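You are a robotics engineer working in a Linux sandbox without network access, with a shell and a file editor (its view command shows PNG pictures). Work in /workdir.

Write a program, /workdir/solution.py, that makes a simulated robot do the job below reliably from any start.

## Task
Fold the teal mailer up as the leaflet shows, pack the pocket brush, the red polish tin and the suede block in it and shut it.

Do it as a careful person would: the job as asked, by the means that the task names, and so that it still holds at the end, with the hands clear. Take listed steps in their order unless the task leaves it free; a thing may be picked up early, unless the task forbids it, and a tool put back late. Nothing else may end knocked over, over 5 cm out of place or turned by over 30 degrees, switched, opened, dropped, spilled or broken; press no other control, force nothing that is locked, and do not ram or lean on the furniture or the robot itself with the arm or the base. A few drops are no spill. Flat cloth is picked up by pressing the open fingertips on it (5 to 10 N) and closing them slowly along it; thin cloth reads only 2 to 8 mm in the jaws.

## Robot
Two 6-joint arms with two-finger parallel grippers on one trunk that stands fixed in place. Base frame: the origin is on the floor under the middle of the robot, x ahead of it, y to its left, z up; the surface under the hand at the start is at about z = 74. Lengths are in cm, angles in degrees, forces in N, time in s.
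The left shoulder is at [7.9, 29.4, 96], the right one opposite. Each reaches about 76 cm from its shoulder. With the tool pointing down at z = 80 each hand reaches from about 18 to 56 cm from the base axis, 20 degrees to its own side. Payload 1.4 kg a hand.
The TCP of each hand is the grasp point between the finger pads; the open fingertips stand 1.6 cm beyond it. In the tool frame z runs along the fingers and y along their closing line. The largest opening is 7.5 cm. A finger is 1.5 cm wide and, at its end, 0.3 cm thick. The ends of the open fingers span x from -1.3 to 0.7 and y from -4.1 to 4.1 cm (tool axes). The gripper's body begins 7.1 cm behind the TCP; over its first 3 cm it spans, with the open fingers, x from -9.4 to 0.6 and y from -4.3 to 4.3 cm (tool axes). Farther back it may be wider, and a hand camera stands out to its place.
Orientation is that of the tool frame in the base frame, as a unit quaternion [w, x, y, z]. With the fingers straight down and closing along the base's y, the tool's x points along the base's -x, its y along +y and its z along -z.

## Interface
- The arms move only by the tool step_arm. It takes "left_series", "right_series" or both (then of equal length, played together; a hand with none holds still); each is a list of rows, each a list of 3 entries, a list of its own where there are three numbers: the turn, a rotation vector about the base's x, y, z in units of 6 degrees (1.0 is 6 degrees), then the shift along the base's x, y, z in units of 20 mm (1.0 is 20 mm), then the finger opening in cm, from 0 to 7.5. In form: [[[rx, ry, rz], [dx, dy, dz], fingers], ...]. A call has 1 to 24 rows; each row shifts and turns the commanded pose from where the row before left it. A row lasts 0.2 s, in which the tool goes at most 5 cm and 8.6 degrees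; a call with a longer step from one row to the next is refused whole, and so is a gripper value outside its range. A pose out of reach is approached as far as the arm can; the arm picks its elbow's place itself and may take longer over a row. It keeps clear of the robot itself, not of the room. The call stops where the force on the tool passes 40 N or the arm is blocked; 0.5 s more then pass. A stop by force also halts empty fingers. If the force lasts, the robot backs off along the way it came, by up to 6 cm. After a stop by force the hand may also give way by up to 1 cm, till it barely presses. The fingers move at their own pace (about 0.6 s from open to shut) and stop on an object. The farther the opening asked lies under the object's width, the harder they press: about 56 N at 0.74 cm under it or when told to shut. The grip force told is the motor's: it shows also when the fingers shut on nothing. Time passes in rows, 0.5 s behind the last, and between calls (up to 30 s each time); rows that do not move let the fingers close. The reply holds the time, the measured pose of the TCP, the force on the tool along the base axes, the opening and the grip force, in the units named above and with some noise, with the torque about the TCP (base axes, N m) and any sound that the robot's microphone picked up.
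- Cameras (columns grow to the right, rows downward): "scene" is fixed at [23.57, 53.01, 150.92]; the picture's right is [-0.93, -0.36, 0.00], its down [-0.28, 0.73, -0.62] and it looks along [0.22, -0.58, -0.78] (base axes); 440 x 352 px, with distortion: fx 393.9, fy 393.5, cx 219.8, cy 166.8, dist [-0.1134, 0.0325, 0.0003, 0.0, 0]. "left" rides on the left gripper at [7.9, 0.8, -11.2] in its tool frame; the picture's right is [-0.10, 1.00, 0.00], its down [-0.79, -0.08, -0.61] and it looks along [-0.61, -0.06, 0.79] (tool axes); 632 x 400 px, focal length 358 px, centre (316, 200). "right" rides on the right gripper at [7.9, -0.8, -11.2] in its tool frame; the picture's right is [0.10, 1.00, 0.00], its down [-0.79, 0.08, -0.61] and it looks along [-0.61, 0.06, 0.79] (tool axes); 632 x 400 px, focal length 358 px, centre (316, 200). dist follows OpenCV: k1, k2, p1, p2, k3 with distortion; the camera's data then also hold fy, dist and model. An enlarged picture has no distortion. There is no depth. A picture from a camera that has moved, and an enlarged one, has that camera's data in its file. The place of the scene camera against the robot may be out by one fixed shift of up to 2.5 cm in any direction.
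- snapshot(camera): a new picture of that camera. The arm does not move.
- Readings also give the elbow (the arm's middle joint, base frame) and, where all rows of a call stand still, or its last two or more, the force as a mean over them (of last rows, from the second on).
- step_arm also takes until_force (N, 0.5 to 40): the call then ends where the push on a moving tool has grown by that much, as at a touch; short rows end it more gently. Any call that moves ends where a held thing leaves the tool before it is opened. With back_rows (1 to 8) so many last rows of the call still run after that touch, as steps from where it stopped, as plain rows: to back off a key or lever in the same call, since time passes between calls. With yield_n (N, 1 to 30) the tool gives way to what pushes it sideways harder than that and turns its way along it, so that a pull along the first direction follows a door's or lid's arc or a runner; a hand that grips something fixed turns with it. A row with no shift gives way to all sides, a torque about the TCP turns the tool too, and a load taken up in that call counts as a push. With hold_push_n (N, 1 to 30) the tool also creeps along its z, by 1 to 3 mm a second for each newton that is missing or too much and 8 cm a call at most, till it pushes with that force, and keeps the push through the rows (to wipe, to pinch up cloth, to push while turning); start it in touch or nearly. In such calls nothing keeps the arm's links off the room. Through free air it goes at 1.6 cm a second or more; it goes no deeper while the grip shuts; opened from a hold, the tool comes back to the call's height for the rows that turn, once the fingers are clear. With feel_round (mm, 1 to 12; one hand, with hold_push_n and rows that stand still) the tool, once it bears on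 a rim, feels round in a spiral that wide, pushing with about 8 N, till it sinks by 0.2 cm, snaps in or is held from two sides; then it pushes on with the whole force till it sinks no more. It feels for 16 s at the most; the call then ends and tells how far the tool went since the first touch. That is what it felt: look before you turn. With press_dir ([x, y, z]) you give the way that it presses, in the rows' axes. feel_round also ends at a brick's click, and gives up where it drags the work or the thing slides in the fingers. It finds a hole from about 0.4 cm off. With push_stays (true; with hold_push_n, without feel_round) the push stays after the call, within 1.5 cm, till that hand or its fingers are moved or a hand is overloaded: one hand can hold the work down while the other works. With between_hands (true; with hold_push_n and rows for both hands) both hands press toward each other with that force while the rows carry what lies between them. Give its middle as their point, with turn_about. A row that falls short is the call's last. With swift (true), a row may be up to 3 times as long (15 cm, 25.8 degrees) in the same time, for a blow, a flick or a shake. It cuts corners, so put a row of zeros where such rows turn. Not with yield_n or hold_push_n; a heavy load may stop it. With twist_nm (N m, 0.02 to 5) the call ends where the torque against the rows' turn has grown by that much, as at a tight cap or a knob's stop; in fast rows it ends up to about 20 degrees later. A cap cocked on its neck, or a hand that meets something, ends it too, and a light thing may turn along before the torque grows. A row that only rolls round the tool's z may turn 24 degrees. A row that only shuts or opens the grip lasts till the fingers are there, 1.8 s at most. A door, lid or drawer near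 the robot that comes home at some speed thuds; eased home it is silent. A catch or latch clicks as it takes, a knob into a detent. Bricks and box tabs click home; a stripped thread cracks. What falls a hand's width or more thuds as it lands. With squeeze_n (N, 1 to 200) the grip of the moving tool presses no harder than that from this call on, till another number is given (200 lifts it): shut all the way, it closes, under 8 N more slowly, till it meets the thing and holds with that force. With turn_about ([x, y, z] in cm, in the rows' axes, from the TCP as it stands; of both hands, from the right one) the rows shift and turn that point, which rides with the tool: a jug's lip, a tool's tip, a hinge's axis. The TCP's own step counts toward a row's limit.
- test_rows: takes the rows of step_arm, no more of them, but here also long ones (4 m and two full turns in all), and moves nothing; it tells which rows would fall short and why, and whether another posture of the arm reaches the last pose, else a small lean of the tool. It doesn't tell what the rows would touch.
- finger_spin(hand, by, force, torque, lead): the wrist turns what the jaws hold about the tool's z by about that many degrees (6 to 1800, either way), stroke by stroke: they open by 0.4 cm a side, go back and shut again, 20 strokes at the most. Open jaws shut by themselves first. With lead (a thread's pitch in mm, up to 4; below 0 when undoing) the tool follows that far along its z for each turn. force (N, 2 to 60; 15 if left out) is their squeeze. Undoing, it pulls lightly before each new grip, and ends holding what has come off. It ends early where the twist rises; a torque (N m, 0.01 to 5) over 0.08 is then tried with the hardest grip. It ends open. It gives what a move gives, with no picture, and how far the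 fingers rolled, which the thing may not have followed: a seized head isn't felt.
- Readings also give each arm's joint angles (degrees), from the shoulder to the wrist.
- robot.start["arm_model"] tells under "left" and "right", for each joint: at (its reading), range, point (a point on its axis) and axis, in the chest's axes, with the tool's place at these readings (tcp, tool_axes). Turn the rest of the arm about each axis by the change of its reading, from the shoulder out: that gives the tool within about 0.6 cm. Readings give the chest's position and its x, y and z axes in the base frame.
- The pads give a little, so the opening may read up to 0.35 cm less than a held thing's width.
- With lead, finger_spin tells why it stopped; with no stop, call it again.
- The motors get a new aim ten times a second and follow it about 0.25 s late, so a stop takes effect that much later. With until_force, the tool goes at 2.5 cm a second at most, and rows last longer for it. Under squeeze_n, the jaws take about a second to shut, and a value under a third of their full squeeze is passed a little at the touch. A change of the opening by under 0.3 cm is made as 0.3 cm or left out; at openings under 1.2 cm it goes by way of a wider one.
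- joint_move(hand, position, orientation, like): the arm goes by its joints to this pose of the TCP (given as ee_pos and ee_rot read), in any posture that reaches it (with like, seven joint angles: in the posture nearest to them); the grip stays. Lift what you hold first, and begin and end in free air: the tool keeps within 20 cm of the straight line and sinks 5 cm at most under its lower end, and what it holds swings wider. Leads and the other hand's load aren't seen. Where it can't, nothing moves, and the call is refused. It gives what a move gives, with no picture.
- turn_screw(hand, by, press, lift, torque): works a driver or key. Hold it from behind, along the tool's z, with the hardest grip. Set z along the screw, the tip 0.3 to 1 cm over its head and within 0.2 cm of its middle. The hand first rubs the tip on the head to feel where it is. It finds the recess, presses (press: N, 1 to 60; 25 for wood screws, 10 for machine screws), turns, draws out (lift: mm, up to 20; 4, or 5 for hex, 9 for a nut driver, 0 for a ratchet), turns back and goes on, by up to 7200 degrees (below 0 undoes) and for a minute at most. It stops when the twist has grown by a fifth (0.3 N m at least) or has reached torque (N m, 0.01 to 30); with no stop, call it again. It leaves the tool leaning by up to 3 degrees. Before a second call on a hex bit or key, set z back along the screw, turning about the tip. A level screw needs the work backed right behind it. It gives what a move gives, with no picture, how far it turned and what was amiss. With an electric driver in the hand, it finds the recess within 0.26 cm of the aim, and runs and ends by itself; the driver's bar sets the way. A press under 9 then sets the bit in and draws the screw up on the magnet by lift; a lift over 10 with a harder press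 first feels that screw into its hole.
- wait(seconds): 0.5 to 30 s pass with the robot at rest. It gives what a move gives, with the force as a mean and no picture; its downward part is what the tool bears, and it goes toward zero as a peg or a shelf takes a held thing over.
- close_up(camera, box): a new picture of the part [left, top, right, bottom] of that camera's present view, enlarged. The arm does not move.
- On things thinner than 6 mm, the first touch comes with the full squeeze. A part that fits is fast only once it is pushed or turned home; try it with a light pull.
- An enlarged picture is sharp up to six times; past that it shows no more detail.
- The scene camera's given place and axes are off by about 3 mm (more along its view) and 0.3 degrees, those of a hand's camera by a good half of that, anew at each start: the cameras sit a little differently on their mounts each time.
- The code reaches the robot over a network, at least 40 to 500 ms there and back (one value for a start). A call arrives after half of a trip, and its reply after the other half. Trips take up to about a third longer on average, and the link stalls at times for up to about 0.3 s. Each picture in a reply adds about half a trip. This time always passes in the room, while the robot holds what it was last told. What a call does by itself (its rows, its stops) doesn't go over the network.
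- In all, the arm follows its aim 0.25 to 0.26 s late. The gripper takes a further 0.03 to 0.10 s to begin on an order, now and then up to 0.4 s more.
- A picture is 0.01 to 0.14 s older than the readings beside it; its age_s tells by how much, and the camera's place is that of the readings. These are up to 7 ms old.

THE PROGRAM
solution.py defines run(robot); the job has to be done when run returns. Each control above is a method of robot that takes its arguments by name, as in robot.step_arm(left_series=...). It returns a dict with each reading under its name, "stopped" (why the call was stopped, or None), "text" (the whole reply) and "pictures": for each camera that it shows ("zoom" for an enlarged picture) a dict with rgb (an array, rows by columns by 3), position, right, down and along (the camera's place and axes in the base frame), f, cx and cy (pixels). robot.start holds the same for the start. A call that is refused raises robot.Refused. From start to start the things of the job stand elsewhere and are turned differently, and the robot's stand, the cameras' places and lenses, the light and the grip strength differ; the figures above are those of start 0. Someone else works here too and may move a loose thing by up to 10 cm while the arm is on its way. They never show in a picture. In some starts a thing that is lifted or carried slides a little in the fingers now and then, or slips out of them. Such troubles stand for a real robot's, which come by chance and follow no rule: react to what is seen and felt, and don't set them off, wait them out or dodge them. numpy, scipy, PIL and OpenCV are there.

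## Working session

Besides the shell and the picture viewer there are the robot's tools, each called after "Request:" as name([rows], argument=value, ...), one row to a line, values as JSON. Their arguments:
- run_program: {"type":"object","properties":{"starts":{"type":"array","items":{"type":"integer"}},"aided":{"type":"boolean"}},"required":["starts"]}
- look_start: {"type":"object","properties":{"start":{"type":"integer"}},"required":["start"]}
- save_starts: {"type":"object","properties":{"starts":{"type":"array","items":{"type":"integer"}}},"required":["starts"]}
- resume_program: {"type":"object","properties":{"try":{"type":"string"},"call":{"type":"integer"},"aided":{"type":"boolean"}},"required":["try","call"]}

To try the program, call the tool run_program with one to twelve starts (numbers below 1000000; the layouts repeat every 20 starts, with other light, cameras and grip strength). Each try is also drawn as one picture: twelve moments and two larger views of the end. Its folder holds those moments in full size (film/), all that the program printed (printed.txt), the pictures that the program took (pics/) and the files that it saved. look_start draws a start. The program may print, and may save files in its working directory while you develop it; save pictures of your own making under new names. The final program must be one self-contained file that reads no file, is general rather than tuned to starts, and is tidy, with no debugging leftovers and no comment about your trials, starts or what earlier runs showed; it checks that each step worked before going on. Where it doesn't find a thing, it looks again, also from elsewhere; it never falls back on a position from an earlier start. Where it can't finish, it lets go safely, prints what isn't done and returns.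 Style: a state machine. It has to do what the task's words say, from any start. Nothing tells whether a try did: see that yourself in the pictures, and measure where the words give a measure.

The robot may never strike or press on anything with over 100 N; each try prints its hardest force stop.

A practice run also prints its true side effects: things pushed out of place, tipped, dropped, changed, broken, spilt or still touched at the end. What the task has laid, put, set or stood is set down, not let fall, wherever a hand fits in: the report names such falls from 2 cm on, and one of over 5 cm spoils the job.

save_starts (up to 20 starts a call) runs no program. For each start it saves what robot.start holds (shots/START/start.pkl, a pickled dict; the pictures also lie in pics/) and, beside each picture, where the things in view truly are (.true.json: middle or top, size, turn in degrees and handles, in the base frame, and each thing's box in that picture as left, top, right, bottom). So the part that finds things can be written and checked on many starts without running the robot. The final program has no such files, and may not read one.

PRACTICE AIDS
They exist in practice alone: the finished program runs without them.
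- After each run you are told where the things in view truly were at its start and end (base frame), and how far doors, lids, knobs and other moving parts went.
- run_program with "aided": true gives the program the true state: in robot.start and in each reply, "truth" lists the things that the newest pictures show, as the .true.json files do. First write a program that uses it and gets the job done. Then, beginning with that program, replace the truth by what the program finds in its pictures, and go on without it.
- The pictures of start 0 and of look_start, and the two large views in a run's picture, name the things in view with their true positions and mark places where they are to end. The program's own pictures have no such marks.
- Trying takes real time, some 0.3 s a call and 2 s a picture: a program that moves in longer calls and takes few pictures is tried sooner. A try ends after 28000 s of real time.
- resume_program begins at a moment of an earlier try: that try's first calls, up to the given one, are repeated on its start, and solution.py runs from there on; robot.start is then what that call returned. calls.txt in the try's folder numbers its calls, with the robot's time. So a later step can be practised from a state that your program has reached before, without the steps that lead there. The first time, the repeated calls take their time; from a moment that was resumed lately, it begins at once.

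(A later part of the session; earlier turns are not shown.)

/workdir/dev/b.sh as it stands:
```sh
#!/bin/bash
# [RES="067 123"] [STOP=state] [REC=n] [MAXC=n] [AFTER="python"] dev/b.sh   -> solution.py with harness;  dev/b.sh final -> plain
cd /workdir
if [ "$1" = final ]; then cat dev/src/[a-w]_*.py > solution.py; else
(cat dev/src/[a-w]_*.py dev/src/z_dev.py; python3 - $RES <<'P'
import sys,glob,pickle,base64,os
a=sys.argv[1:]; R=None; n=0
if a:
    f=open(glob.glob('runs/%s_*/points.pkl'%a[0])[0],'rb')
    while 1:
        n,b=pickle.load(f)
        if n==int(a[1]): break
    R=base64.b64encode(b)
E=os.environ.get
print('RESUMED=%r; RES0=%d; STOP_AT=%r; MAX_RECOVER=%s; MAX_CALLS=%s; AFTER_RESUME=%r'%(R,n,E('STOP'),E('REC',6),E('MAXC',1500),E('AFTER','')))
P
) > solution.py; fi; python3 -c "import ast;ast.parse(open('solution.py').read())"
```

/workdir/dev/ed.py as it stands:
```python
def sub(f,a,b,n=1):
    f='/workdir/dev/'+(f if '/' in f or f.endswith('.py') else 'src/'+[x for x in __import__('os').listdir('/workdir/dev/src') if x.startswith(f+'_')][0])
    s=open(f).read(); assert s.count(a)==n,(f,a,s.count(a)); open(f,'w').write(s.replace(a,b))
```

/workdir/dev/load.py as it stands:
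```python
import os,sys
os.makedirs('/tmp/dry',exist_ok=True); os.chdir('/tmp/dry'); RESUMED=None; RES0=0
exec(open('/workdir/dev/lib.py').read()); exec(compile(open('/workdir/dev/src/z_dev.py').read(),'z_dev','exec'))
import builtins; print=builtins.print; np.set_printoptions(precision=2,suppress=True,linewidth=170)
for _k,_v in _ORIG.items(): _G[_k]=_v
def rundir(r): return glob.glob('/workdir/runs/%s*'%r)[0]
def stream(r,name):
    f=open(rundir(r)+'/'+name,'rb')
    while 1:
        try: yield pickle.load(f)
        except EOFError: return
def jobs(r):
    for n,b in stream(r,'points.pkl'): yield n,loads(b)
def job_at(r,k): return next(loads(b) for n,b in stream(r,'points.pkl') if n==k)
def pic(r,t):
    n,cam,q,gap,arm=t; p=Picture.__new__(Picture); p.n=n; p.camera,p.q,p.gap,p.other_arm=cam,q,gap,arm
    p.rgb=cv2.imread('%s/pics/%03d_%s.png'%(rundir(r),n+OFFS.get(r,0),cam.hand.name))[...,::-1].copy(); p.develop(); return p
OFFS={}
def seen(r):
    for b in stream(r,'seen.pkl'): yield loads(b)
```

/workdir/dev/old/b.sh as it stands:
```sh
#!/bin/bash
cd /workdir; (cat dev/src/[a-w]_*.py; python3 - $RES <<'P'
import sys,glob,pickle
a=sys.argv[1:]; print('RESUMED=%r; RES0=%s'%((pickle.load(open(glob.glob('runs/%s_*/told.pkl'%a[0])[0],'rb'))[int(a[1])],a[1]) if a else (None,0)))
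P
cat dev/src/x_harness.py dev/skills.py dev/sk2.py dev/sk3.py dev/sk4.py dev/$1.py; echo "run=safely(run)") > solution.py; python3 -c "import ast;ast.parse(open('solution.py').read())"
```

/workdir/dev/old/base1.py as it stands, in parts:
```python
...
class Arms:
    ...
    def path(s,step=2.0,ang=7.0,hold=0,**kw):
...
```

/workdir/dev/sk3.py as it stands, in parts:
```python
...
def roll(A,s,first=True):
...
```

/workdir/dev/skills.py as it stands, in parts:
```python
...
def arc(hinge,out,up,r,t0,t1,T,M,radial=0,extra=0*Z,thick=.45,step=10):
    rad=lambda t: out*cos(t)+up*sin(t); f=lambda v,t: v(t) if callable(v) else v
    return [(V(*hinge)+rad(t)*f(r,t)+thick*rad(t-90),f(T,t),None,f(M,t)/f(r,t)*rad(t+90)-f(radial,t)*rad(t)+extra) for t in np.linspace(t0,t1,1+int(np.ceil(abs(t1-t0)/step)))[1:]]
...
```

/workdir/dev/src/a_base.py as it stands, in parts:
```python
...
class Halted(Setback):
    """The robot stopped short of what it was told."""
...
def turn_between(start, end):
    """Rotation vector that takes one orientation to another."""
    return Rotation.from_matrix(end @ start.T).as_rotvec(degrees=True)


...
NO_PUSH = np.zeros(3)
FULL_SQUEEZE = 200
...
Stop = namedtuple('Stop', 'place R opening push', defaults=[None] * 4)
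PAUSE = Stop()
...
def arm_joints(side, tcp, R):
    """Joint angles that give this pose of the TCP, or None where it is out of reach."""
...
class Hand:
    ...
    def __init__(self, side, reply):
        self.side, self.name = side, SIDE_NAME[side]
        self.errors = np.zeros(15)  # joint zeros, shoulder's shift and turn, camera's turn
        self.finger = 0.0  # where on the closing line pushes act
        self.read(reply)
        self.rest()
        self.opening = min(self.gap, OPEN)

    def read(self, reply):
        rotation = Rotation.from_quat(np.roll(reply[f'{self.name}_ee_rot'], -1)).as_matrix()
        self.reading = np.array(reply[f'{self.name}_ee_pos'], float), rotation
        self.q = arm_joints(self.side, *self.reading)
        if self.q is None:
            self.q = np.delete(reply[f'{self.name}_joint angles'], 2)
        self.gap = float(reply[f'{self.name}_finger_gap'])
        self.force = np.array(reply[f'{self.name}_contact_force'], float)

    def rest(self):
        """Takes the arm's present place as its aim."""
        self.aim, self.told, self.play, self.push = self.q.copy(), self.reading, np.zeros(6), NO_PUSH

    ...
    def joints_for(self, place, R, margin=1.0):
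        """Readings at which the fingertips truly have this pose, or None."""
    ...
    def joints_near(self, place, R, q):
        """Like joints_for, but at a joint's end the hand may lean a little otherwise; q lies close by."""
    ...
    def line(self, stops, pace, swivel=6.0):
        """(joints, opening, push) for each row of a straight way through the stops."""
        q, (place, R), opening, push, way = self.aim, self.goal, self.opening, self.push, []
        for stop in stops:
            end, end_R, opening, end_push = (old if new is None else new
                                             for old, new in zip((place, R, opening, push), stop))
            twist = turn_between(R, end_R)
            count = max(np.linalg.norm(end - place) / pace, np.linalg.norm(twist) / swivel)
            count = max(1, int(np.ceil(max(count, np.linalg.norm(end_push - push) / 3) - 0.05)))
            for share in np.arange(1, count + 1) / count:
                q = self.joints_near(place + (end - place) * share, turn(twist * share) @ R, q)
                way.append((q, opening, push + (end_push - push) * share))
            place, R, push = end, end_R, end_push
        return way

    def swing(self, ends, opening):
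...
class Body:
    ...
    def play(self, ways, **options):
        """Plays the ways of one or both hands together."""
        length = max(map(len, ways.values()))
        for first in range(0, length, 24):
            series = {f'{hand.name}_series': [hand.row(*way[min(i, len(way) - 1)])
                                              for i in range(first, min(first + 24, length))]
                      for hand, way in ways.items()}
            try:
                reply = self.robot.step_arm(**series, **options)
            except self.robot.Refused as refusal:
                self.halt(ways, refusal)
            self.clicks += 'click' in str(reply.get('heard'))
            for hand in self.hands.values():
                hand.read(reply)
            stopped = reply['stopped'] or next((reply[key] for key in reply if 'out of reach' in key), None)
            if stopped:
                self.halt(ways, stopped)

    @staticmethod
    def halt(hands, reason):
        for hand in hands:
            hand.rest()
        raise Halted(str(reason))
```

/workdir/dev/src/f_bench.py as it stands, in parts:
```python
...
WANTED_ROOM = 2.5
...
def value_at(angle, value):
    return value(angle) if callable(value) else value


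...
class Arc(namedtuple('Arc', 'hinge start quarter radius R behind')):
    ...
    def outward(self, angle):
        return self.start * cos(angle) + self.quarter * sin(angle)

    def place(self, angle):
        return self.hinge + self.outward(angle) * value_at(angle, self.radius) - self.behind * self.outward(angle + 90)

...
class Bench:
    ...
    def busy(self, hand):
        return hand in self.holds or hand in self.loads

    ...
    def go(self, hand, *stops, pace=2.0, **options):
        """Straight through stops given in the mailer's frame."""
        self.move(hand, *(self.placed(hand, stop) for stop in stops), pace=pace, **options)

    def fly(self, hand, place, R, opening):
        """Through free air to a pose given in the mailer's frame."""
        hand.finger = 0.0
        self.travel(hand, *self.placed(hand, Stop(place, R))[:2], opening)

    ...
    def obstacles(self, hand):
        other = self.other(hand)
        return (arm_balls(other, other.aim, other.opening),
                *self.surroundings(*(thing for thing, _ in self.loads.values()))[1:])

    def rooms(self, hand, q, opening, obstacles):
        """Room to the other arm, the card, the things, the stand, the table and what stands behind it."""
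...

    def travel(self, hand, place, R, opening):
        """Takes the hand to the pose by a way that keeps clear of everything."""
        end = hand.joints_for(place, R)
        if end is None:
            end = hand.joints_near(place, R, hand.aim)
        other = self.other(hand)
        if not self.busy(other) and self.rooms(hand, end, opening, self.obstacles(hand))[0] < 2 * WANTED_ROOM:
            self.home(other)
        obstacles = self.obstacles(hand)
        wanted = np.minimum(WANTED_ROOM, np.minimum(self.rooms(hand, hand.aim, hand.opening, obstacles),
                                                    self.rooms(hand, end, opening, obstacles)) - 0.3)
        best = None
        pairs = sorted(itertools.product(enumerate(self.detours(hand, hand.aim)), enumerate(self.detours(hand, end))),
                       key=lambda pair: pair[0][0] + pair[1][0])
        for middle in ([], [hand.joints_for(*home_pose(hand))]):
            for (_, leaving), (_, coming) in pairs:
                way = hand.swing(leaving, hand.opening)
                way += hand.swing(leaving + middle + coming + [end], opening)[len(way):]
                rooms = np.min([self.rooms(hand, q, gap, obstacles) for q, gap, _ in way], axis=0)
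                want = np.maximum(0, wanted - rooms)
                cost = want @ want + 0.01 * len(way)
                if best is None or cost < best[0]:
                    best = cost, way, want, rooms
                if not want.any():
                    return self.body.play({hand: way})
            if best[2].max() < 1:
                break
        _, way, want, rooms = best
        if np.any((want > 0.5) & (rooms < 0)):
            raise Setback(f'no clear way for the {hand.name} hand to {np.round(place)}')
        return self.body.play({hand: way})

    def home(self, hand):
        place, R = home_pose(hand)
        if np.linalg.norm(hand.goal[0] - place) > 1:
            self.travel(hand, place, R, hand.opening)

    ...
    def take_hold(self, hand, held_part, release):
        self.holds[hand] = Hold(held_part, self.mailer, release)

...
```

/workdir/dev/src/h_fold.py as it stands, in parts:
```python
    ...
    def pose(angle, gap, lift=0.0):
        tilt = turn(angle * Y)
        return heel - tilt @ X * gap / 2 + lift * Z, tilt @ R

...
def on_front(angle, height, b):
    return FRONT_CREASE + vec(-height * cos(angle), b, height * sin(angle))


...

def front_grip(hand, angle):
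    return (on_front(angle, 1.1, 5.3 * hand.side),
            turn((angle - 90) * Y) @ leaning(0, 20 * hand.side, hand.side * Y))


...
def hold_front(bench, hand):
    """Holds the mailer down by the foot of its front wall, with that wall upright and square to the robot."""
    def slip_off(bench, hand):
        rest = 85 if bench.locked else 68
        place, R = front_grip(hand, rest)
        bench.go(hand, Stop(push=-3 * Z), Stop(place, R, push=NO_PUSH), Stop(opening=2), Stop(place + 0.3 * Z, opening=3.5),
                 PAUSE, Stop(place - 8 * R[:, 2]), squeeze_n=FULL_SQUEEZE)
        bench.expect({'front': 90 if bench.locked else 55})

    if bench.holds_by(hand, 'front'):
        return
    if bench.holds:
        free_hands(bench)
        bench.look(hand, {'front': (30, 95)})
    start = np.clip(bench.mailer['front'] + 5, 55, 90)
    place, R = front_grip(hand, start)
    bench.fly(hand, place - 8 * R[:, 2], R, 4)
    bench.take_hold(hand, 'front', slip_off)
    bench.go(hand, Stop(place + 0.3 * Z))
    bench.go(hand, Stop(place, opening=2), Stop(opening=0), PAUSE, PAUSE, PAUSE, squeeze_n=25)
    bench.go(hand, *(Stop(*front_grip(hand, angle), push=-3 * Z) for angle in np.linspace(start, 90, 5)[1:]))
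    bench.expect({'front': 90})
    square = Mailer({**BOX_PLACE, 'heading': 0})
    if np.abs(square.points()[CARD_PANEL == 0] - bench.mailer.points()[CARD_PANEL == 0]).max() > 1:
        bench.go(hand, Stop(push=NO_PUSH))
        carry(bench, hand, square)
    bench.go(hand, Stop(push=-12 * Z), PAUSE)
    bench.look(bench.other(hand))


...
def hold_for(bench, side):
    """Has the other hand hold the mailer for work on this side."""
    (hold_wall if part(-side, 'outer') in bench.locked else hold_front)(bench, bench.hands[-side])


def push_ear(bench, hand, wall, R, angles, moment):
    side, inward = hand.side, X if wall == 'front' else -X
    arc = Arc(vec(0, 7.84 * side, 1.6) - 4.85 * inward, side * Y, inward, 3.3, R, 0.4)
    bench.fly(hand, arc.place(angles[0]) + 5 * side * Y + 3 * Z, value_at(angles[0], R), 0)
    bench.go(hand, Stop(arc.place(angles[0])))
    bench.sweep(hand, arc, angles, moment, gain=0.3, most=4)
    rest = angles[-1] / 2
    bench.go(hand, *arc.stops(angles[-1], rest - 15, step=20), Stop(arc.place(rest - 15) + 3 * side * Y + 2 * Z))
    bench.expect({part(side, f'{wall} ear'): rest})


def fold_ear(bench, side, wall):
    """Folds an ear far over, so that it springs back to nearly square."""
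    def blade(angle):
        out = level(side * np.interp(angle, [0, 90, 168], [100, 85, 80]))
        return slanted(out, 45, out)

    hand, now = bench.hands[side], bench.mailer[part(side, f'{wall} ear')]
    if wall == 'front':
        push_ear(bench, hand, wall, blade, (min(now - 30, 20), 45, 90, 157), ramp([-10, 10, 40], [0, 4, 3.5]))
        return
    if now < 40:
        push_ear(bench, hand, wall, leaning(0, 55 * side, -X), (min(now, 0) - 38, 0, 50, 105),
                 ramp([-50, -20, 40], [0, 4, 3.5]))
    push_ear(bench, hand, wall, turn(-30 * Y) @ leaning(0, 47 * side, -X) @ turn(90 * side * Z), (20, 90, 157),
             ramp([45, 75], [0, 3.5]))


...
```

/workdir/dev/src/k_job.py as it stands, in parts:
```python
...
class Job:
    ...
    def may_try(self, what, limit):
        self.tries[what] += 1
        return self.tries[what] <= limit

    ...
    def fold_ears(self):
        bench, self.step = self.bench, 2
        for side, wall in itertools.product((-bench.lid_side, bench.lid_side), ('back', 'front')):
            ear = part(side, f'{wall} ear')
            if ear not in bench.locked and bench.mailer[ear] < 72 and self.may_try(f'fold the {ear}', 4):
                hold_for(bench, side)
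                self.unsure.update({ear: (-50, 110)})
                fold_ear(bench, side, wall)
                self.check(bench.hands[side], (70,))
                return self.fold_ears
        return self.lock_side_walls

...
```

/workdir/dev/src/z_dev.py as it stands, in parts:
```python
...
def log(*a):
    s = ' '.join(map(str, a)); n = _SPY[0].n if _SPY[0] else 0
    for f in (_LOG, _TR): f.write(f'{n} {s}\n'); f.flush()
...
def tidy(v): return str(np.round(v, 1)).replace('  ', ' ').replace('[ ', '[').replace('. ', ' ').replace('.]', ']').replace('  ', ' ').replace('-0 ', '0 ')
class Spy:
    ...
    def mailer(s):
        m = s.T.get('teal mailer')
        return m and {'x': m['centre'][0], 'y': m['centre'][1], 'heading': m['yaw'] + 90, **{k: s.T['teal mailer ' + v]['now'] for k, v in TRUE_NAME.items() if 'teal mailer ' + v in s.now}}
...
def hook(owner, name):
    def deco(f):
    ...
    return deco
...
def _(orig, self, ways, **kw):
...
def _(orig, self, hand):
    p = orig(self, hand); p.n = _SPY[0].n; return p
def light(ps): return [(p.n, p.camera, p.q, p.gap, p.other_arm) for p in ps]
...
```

```bash
cd /workdir; python3 - <<'EOF'
exec(open('/workdir/dev/ed.py').read())
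sub('a',"""        self.read(reply)
        self.rest()
""","""        self.adrift = False  # whether a stop has left it unsure what the arm was last told
        self.read(reply)
        self.rest()
""")
sub('a',"""        self.q = arm_joints(self.side, *self.reading)
        if self.q is None:
            self.q = np.delete(reply[f'{self.name}_joint angles'], 2)
""","""        self.posture = [float(angle) for angle in reply[f'{self.name}_joint angles']]
        self.q = arm_joints(self.side, *self.reading)
        if self.q is None:
            self.q = np.delete(self.posture, 2)
""")
sub('a',"self.halt(ways, refusal)","self.halt(refusal)")
sub('a',"""                self.halt(ways, stopped)

    @staticmethod
    def halt(hands, reason):
        for hand in hands:
            hand.rest()
        raise Halted(str(reason))
""","""                self.halt(stopped)

    def halt(self, reason):
        for hand in self.hands.values():
            hand.rest()
            hand.adrift = True
        raise Halted(str(reason))

    def anchor(self, hand):
        \"\"\"Tells the arm outright, in free air, the pose that the rows should have added up to.\"\"\"
        with suppress(self.robot.Refused):
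            hand.read(self.robot.joint_move(hand=hand.name, position=hand.told[0].tolist(), like=hand.posture,
                                            orientation=np.roll(Rotation.from_matrix(hand.told[1]).as_quat(), 1).tolist()))
            hand.adrift = False
""")
sub('f',"""    def travel(self, hand, place, R, opening):
        \"\"\"Takes the hand to the pose by a way that keeps clear of everything.\"\"\"
        end = hand.joints_for(place, R)
        if end is None:
            end = hand.joints_near(place, R, hand.aim)
        other = self.other(hand)
        if not self.busy(other) and self.rooms(hand, end, opening, self.obstacles(hand))[0] < 2 * WANTED_ROOM:
            self.home(other)
        obstacles""","""    def travel(self, hand, place, R, opening):
        \"\"\"Takes the hand through free air to the pose.\"\"\"
        end, other = hand.joints_near(place, R, hand.aim), self.other(hand)
        if not self.busy(other) and self.rooms(hand, end, opening, self.obstacles(hand))[0] < 2 * WANTED_ROOM:
            self.home(other)
        self.body.play({hand: self.clear_way(hand, end, opening)})
        if hand.adrift and hand not in self.loads:
            self.body.anchor(hand)

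    def clear_way(self, hand, end, opening):
        \"\"\"A way to these joint angles that keeps clear of everything.\"\"\"
        obstacles""")
sub('f',"""                    return self.body.play({hand: way})
            if best""","""                    return way
            if best""")
sub('f',"""hand to {np.round(place)}')
        return self.body.play({hand: way})""","""hand')
        return way""")
sub('h',"""def front_grip(hand, angle):
    return (on_front(angle, 1.1, 5.3 * hand.side),""","""def front_grip(hand, angle, height=1.1):
    return (on_front(angle, height, 5.3 * hand.side),""")
sub('h',"""    place, R = front_grip(hand, start)
    bench.fly(hand, place - 8 * R[:, 2], R, 4)
    bench.take_hold(hand, 'front', slip_off)
    bench.go(hand, Stop(place + 0.3 * Z))
    bench.go(hand, Stop(place, opening=2), Stop(opening=0), PAUSE, PAUSE, PAUSE, squeeze_n=25)
""","""    bench.fly(hand, *front_grip(hand, start, 9), 3.6)
    bench.take_hold(hand, 'front', slip_off)
    bench.go(hand, Stop(*front_grip(hand, start, 2.7)))
    bench.go(hand, Stop(opening=1.5), Stop(*front_grip(hand, start, 1.2)), Stop(opening=0), PAUSE, PAUSE, PAUSE,
             pace=0.6, squeeze_n=25)
""")
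sub('h',"""        bench.go(hand, Stop(push=-3 * Z), Stop(place, R, push=NO_PUSH), Stop(opening=2), Stop(place + 0.3 * Z, opening=3.5),
                 PAUSE, Stop(place - 8 * R[:, 2]), squeeze_n=FULL_SQUEEZE)""","""        bench.go(hand, Stop(push=-3 * Z), Stop(place, R, push=NO_PUSH), Stop(opening=1.5), PAUSE,
                 Stop(place - R[:, 2], opening=3.2), PAUSE, Stop(place - 8 * R[:, 2]), squeeze_n=FULL_SQUEEZE)""")
sub('h',"""    bench.fly(hand, arc.place(angles[0]) + 5 * side * Y + 3 * Z, value_at(angles[0], R), 0)
    bench.go(hand, Stop(arc.place(angles[0])))
""","""    behind = arc.place(angles[0]) - 1.5 * arc.outward(angles[0] + 90) - 1.5 * inward * (angles[0] < -45)
    bench.fly(hand, behind + 5 * side * Y + 3 * Z, value_at(angles[0], R), 0)
    bench.go(hand, Stop(behind), Stop(arc.place(angles[0])))
""")
sub('h',"(min(now, 0) - 38, 0, 50, 105)","(min(now, 0) - 30, 0, 50, 105)")
sub('k',"""            if ear not in bench.locked and bench.mailer[ear] < 72 and self.may_try(f'fold the {ear}', 4):
                hold_for(bench, side)
""","""            if ear not in bench.locked and bench.mailer[ear] < 72 and self.tries[ear] < 4:
                hold_for(bench, side)
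                self.tries[ear] += 1
""")
sub('src/z_dev.py',"p = orig(self, hand); p.n = _SPY[0].n; return p","p = orig(self, hand); p.n = _K[0]; _K[0] += 1; return p\n_K = [0]\n@hook(Body, 'anchor')\ndef _(orig, self, h):\n    q, (p, R) = h.q, h.reading; orig(self, h); log(' anchor', h.name, h.adrift, tidy(h.reading[0] - p), tidy(turn_between(R, h.reading[1])))")
sub('load.py',"p.rgb=cv2.imread('%s/pics/%03d_%s.png'%(rundir(r),n+OFFS.get(r,0),cam.hand.name))","p.rgb=cv2.imread(sorted((f for f in glob.glob(rundir(r)+'/pics/*.png') if '/000_' not in f),key=lambda f:int(os.path.basename(f).split('_')[0]))[n])")
EOF
grep -n "def clear_way" dev/src/*.py; timeout 550 python3 dev/dry.py 9 | cut -c1-200; RES="068 207" AFTER="
for h in bench.hands.values(): h.rest(); h.adrift=True; h.posture=[0]*7" REC=3 dev/b.sh
```

```text
dev/src/f_bench.py:144:    def clear_way(self, hand, end, opening):
dev/src/k_job.py:89:    def clear_way(self):
9: calls 353 rows 3889 cpu 8 shoves 2 picks 5 roll_wall.hands=-0.5 lock_wall.hands=0.1 hold_wall.things=0.6 slip_off.things=0.8
```

```bash
cd /workdir; ls; ls dev dev/src; wc -l dev/src/*.py solution.py; cat dev/b.sh; ls -d */ | head -50
```

```text
dev
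pics
runs
shots
solution.py
start0
view
dev:
b.sh
blank.py
cal1.py
cal2.py
cal3.py
cal4.py
calfit.pkl
collect.py
d.sh
dry.py
ed.py
fake.py
k.py
kin.py
kin0.py
lib.py
load.py
model.py
mont.py
mount.py
off.py
old
overlay.py
reach.py
search.py
shape.py
sk2.py
sk3.py
sk4.py
skills.py
src
tips.py
top.py
v.sh

dev/src:
a_base.py
b_mailer.py
c_room.py
d_sight.py
e_find.py
f_bench.py
g_prepare.py
h_fold.py
i_pack.py
j_close.py
k_job.py
z_dev.py
   308 dev/src/a_base.py
   140 dev/src/b_mailer.py
    49 dev/src/c_room.py
   263 dev/src/d_sight.py
   220 dev/src/e_find.py
   248 dev/src/f_bench.py
   179 dev/src/g_prepare.py
   338 dev/src/h_fold.py
   290 dev/src/i_pack.py
   105 dev/src/j_close.py
   240 dev/src/k_job.py
   129 dev/src/z_dev.py
  2510 solution.py
  5019 total
#!/bin/bash
# [RES="067 123"] [STOP=state] [REC=n] [MAXC=n] [AFTER="python"] dev/b.sh   -> solution.py with harness;  dev/b.sh final -> plain
cd /workdir
if [ "$1" = final ]; then cat dev/src/[a-w]_*.py > solution.py; else
(cat dev/src/[a-w]_*.py dev/src/z_dev.py; python3 - $RES <<'P'
import sys,glob,pickle,base64,os
a=sys.argv[1:]; R=None; n=0
if a:
    f=open(glob.glob('runs/%s_*/points.pkl'%a[0])[0],'rb')
    while 1:
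        n,b=pickle.load(f)
        if n==int(a[1]): break
    R=base64.b64encode(b)
E=os.environ.get
print('RESUMED=%r; RES0=%d; STOP_AT=%r; MAX_RECOVER=%s; MAX_CALLS=%s; AFTER_RESUME=%r'%(R,n,E('STOP'),E('REC',6),E('MAXC',1500),E('AFTER','')))
P
) > solution.py; fi; python3 -c "import ast;ast.parse(open('solution.py').read())"
dev/
pics/
runs/
shots/
start0/
view/
```

Request:
resume_program(try="068_start9", call=207, aided=true)

```text
start 9: the program ran to its end; ended at 880 s after 206 calls; force stops 1, the hardest at 40 N; side effects: none; picture: runs/069_start9/film.png
truly, at the start (base frame, cm): teal mailer middle [41.1, -4.5, 74.1], turned -112.0 degrees; pocket brush middle [53.4, 19.4, 75.0], turned -10.0 degrees; teal mailer inside top [41.5, -4.6, 74.2], turned -112.0 degrees; red polish tin middle [65.1, -39.6, 74.9], turned 12.0 degrees; suede block middle [43.8, -28.6, 74.9], turned 52.0 degrees; teal mailer front wall middle [34.3, -1.7, 74.1], turned to 0.0 degrees (shut 90.0, open 0.0); teal mailer right inner wall middle [34.9, -19.5, 74.1], turned to -0.0 degrees (shut 90.0, open 0.0); teal mailer left front ear middle [38.2, 7.5, 74.1], turned to -0.0 degrees (shut 90.0, open 0.0); teal mailer right wall top middle [36.0, -17.0, 74.1], turned to -0.0 degrees (shut 90.0, open 0.0); teal mailer right outer wall middle [37.0, -14.4, 74.1], turned to -0.0 degrees (shut 90.0, open 0.0); teal mailer right front ear middle [30.6, -10.9, 74.1], turned to -0.0 degrees (shut 90.0, open 0.0); teal mailer right back ear middle [44.1, -16.4, 74.1], turned to 0.0 degrees (shut 90.0, open 0.0); teal mailer left outer wall middle [45.2, 5.4, 74.1], turned to -0.0 degrees (shut 90.0, open 0.0); teal mailer left wall top middle [46.3,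 8.0, 74.1], turned to -0.0 degrees (shut 90.0, open 0.0); teal mailer right lid wing middle [51.4, -18.6, 74.1], turned to 0.0 degrees (shut 90.0, open 0.0); teal mailer left inner wall middle [47.3, 10.6, 74.1], turned to -0.0 degrees (shut 90.0, open 0.0)
truly, at the end (base frame, cm): teal mailer middle [43.4, 0.1, 74.1], turned -89.0 degrees; teal mailer inside top [43.8, 0.1, 74.2], turned -89.0 degrees; red polish tin middle [65.1, -39.6, 74.9], turned 12.0 degrees; suede block middle [45.3, -36.8, 74.9], turned 90.0 degrees; teal mailer left lid wing middle [48.3, 9.3, 84.2], turned to 0.5 degrees (shut 90.0, open 0.0); teal mailer right lid wing middle [48.6, -9.0, 84.2], turned to 0.1 degrees (shut 90.0, open 0.0); teal mailer left wall top middle [43.3, 8.0, 79.3], turned to 96.7 degrees (shut 90.0, open 0.0); teal mailer right wall top middle [43.6, -7.8, 79.3], turned to 93.2 degrees (shut 90.0, open 0.0); teal mailer right front ear middle [40.8, -7.8, 76.5], turned to 89.4 degrees (shut 90.0, open 0.0); teal mailer left outer wall middle [43.3, 8.2, 76.7], turned to 89.5 degrees (shut 90.0, open 0.0); teal mailer right outer wall middle [43.6, -8.0, 76.7], turned to 89.5 degrees (shut 90.0, open 0.0); teal mailer right inner wall middle [43.6, -7.5, 76.7], turned to 86.0 degrees (shut 90.0, open 0.0); teal mailer right back ear middle [46.4, -7.7, 76.6], turned to 89.4 degrees (shut 90.0, open 0.0); teal mailer tuck flap middle [48.6, 0.2, 91.0], turned to 1.2 degrees (shut 90.0, open 0.0); teal mailer lid middle [48.5, 0.2, 84.0], turned to -0.9 degrees (shut 90.0, open 0.0); teal mailer front wall middle [38.6, 0.0, 76.7], turned to 89.5 degrees (shut 90.0, open 0.0)
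truly, parts that move: teal mailer front wall turns from 90 (shut) to 0 (open) degrees: 0 at the start, 0 to 90.5 on the way, 89.5 at the end; teal mailer right inner wall turns from 90 (shut) to 0 (open) degrees: -0 at the start, -0 to 100.4 on the way, 86 at the end; teal mailer left front ear turns from 90 (shut) to 0 (open) degrees: -0 at the start, -0 to 166.1 on the way, 89.4 at the end; teal mailer right wall top turns from 90 (shut) to 0 (open) degrees: -0 at the start, -0 to 94.6 on the way, 93.2 at the end; teal mailer right outer wall turns from 90 (shut) to 0 (open) degrees: -0 at the start, -0 to 90.5 on the way, 89.5 at the end; teal mailer right front ear turns from 90 (shut) to 0 (open) degrees: -0 at the start, -0 to 169.7 on the way, 89.4 at the end; teal mailer right back ear turns from 90 (shut) to 0 (open) degrees: 0 at the start, -50.5 to 158.4 on the way, 89.4 at the end; teal mailer left outer wall turns from 90 (shut) to 0 (open) degrees: -0 at the start, -0 to 90.5 on the way, 89.5 at the end
```

```bash
cd /workdir; cat runs/069_start9/log.txt | cut -c1-220 | tail -150
```

```text
0 STOP stopped in row 4 (right hand): the force on the tool passed its limit at 40 N (the readings are from after the stop); the commanded pose is now the measured one
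207 STATE fold_ears t=404 upset
212  anchor left False [-0.2 0.1 -0.1] [0.1 0.5 0.2]
214  anchor right False [-0.1 0 0 ] [0 0.1 -0.1]
218  saw recover:7/check [45 -1.1 -13.8] d[-0.1 0 -0.8]  m200/0.92 0.1s
227  saw hold_front:27/look [43.4 -0.2 -0.5] d[-0.2 -0.1 -0.5]  m49/1.00 0.0s
240  saw fold_ears:9/check [43.4 -0.4 -0.4] d[-0.1 -0.3 -0.4] LBE=78(79) m63/0.95 0.3s
240 STATE fold_ears t=477 
248  saw fold_ears:9/check [43.3 -0.4 -0.3] d[-0.2 -0.3 -0.3] F=83(89) LFE=84(86) m71/1.00 0.2s
248 STATE fold_ears t=495 
252  saw hold_front:13/look [43.4 -0.2 0.1] d[-0.2 -0.1 -0.9] F=49(48) m92/0.93 0.1s
259  saw hold_front:27/look [43.5 -0.1 0 ] d[-0.1 0.3 0 ]  m49/1.00 0.0s
272  saw fold_ears:9/check [43.5 0.1 0.1] d[-0.1 0.5 0.1] RBE=79(81) m40/1.00 0.2s
272 STATE fold_ears t=556 
280  saw fold_ears:9/check [43.4 0.1 0.2] d[-0.2 0.5 0.2] F=84(90) RFE=84(88) m44/0.99 0.3s
280 STATE fold_ears t=573 
280 STATE lock_side_walls t=573 
302 NOTE {'heard': 'click'}
306  saw lock_side_walls:8/check [43.9 0.2 0.6] d[0.1 0.2 -0.4] RO=89 RT=76 RI=94(88) m84/0.97 1.0s
306 STATE fold_ears t=630 
306 STATE lock_side_walls t=630 
313  saw hold_wall:15/look [43.4 0.1 0.6] d[-0.2 -0.2 -0.4]  m56/0.88 0.0s
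333 NOTE {'heard': 'click'}
337  saw lock_side_walls:8/check [43.5 -0.1 0.5] d[0.1 0 -0.5] LO=90 LT=105(95) LI=55(84) m94/0.92 1.1s
341  saw lock_side_walls:16/check [43.4 -0.1 0.5] d[0 0 -0.5] LT=105(95) LI=55(84) LFE=104 LBE=95 m92/0.89 0.7s
341 STATE fold_ears t=712 
341 STATE lock_side_walls t=712 
360  saw lock_side_walls:8/check [43.5 -0.1 0.7] d[0.1 -0.1 -0.3] LO=90 LT=57(96) LI=42(83) m92/0.89 0.9s
364  saw lock_side_walls:16/check [43.5 -0.1 0.7] d[0.1 -0.1 -0.3] LT=57(96) LI=42(83) LFE=90 LBE=90 m90/0.88 0.5s
364 STATE fold_ears t=765 
364 STATE lock_side_walls t=765 
383  saw lock_side_walls:8/check [43.4 -0.1 0.7] d[0 -0.1 -0.3] LO=90 LT=73(97) LI=24(82) m94/0.90 0.9s
387  saw lock_side_walls:16/check [43.5 -0.1 0.8] d[0.1 -0.1 -0.2] LT=73(97) LI=25(82) LFE=90 LBE=90 m93/0.90 0.6s
387 STATE fold_ears t=817 
387 STATE lock_side_walls t=817 
406  saw lock_side_walls:8/check [43.4 0 0.6] d[0 0 -0.4] LO=90 LT=67(97) LI=32(82) RT=90(95) m93/0.90 0.7s
410  saw lock_side_walls:16/check [43.5 -0.1 0.6] d[0.1 -0.1 -0.4] LT=67(97) LI=31(82) LFE=90 LBE=90 RT=90(95) m92/0.89 0.5s
410 STATE fold_ears t=869 
410 STATE lock_side_walls t=869 
410 GIVEUP could not lock the left wall
```

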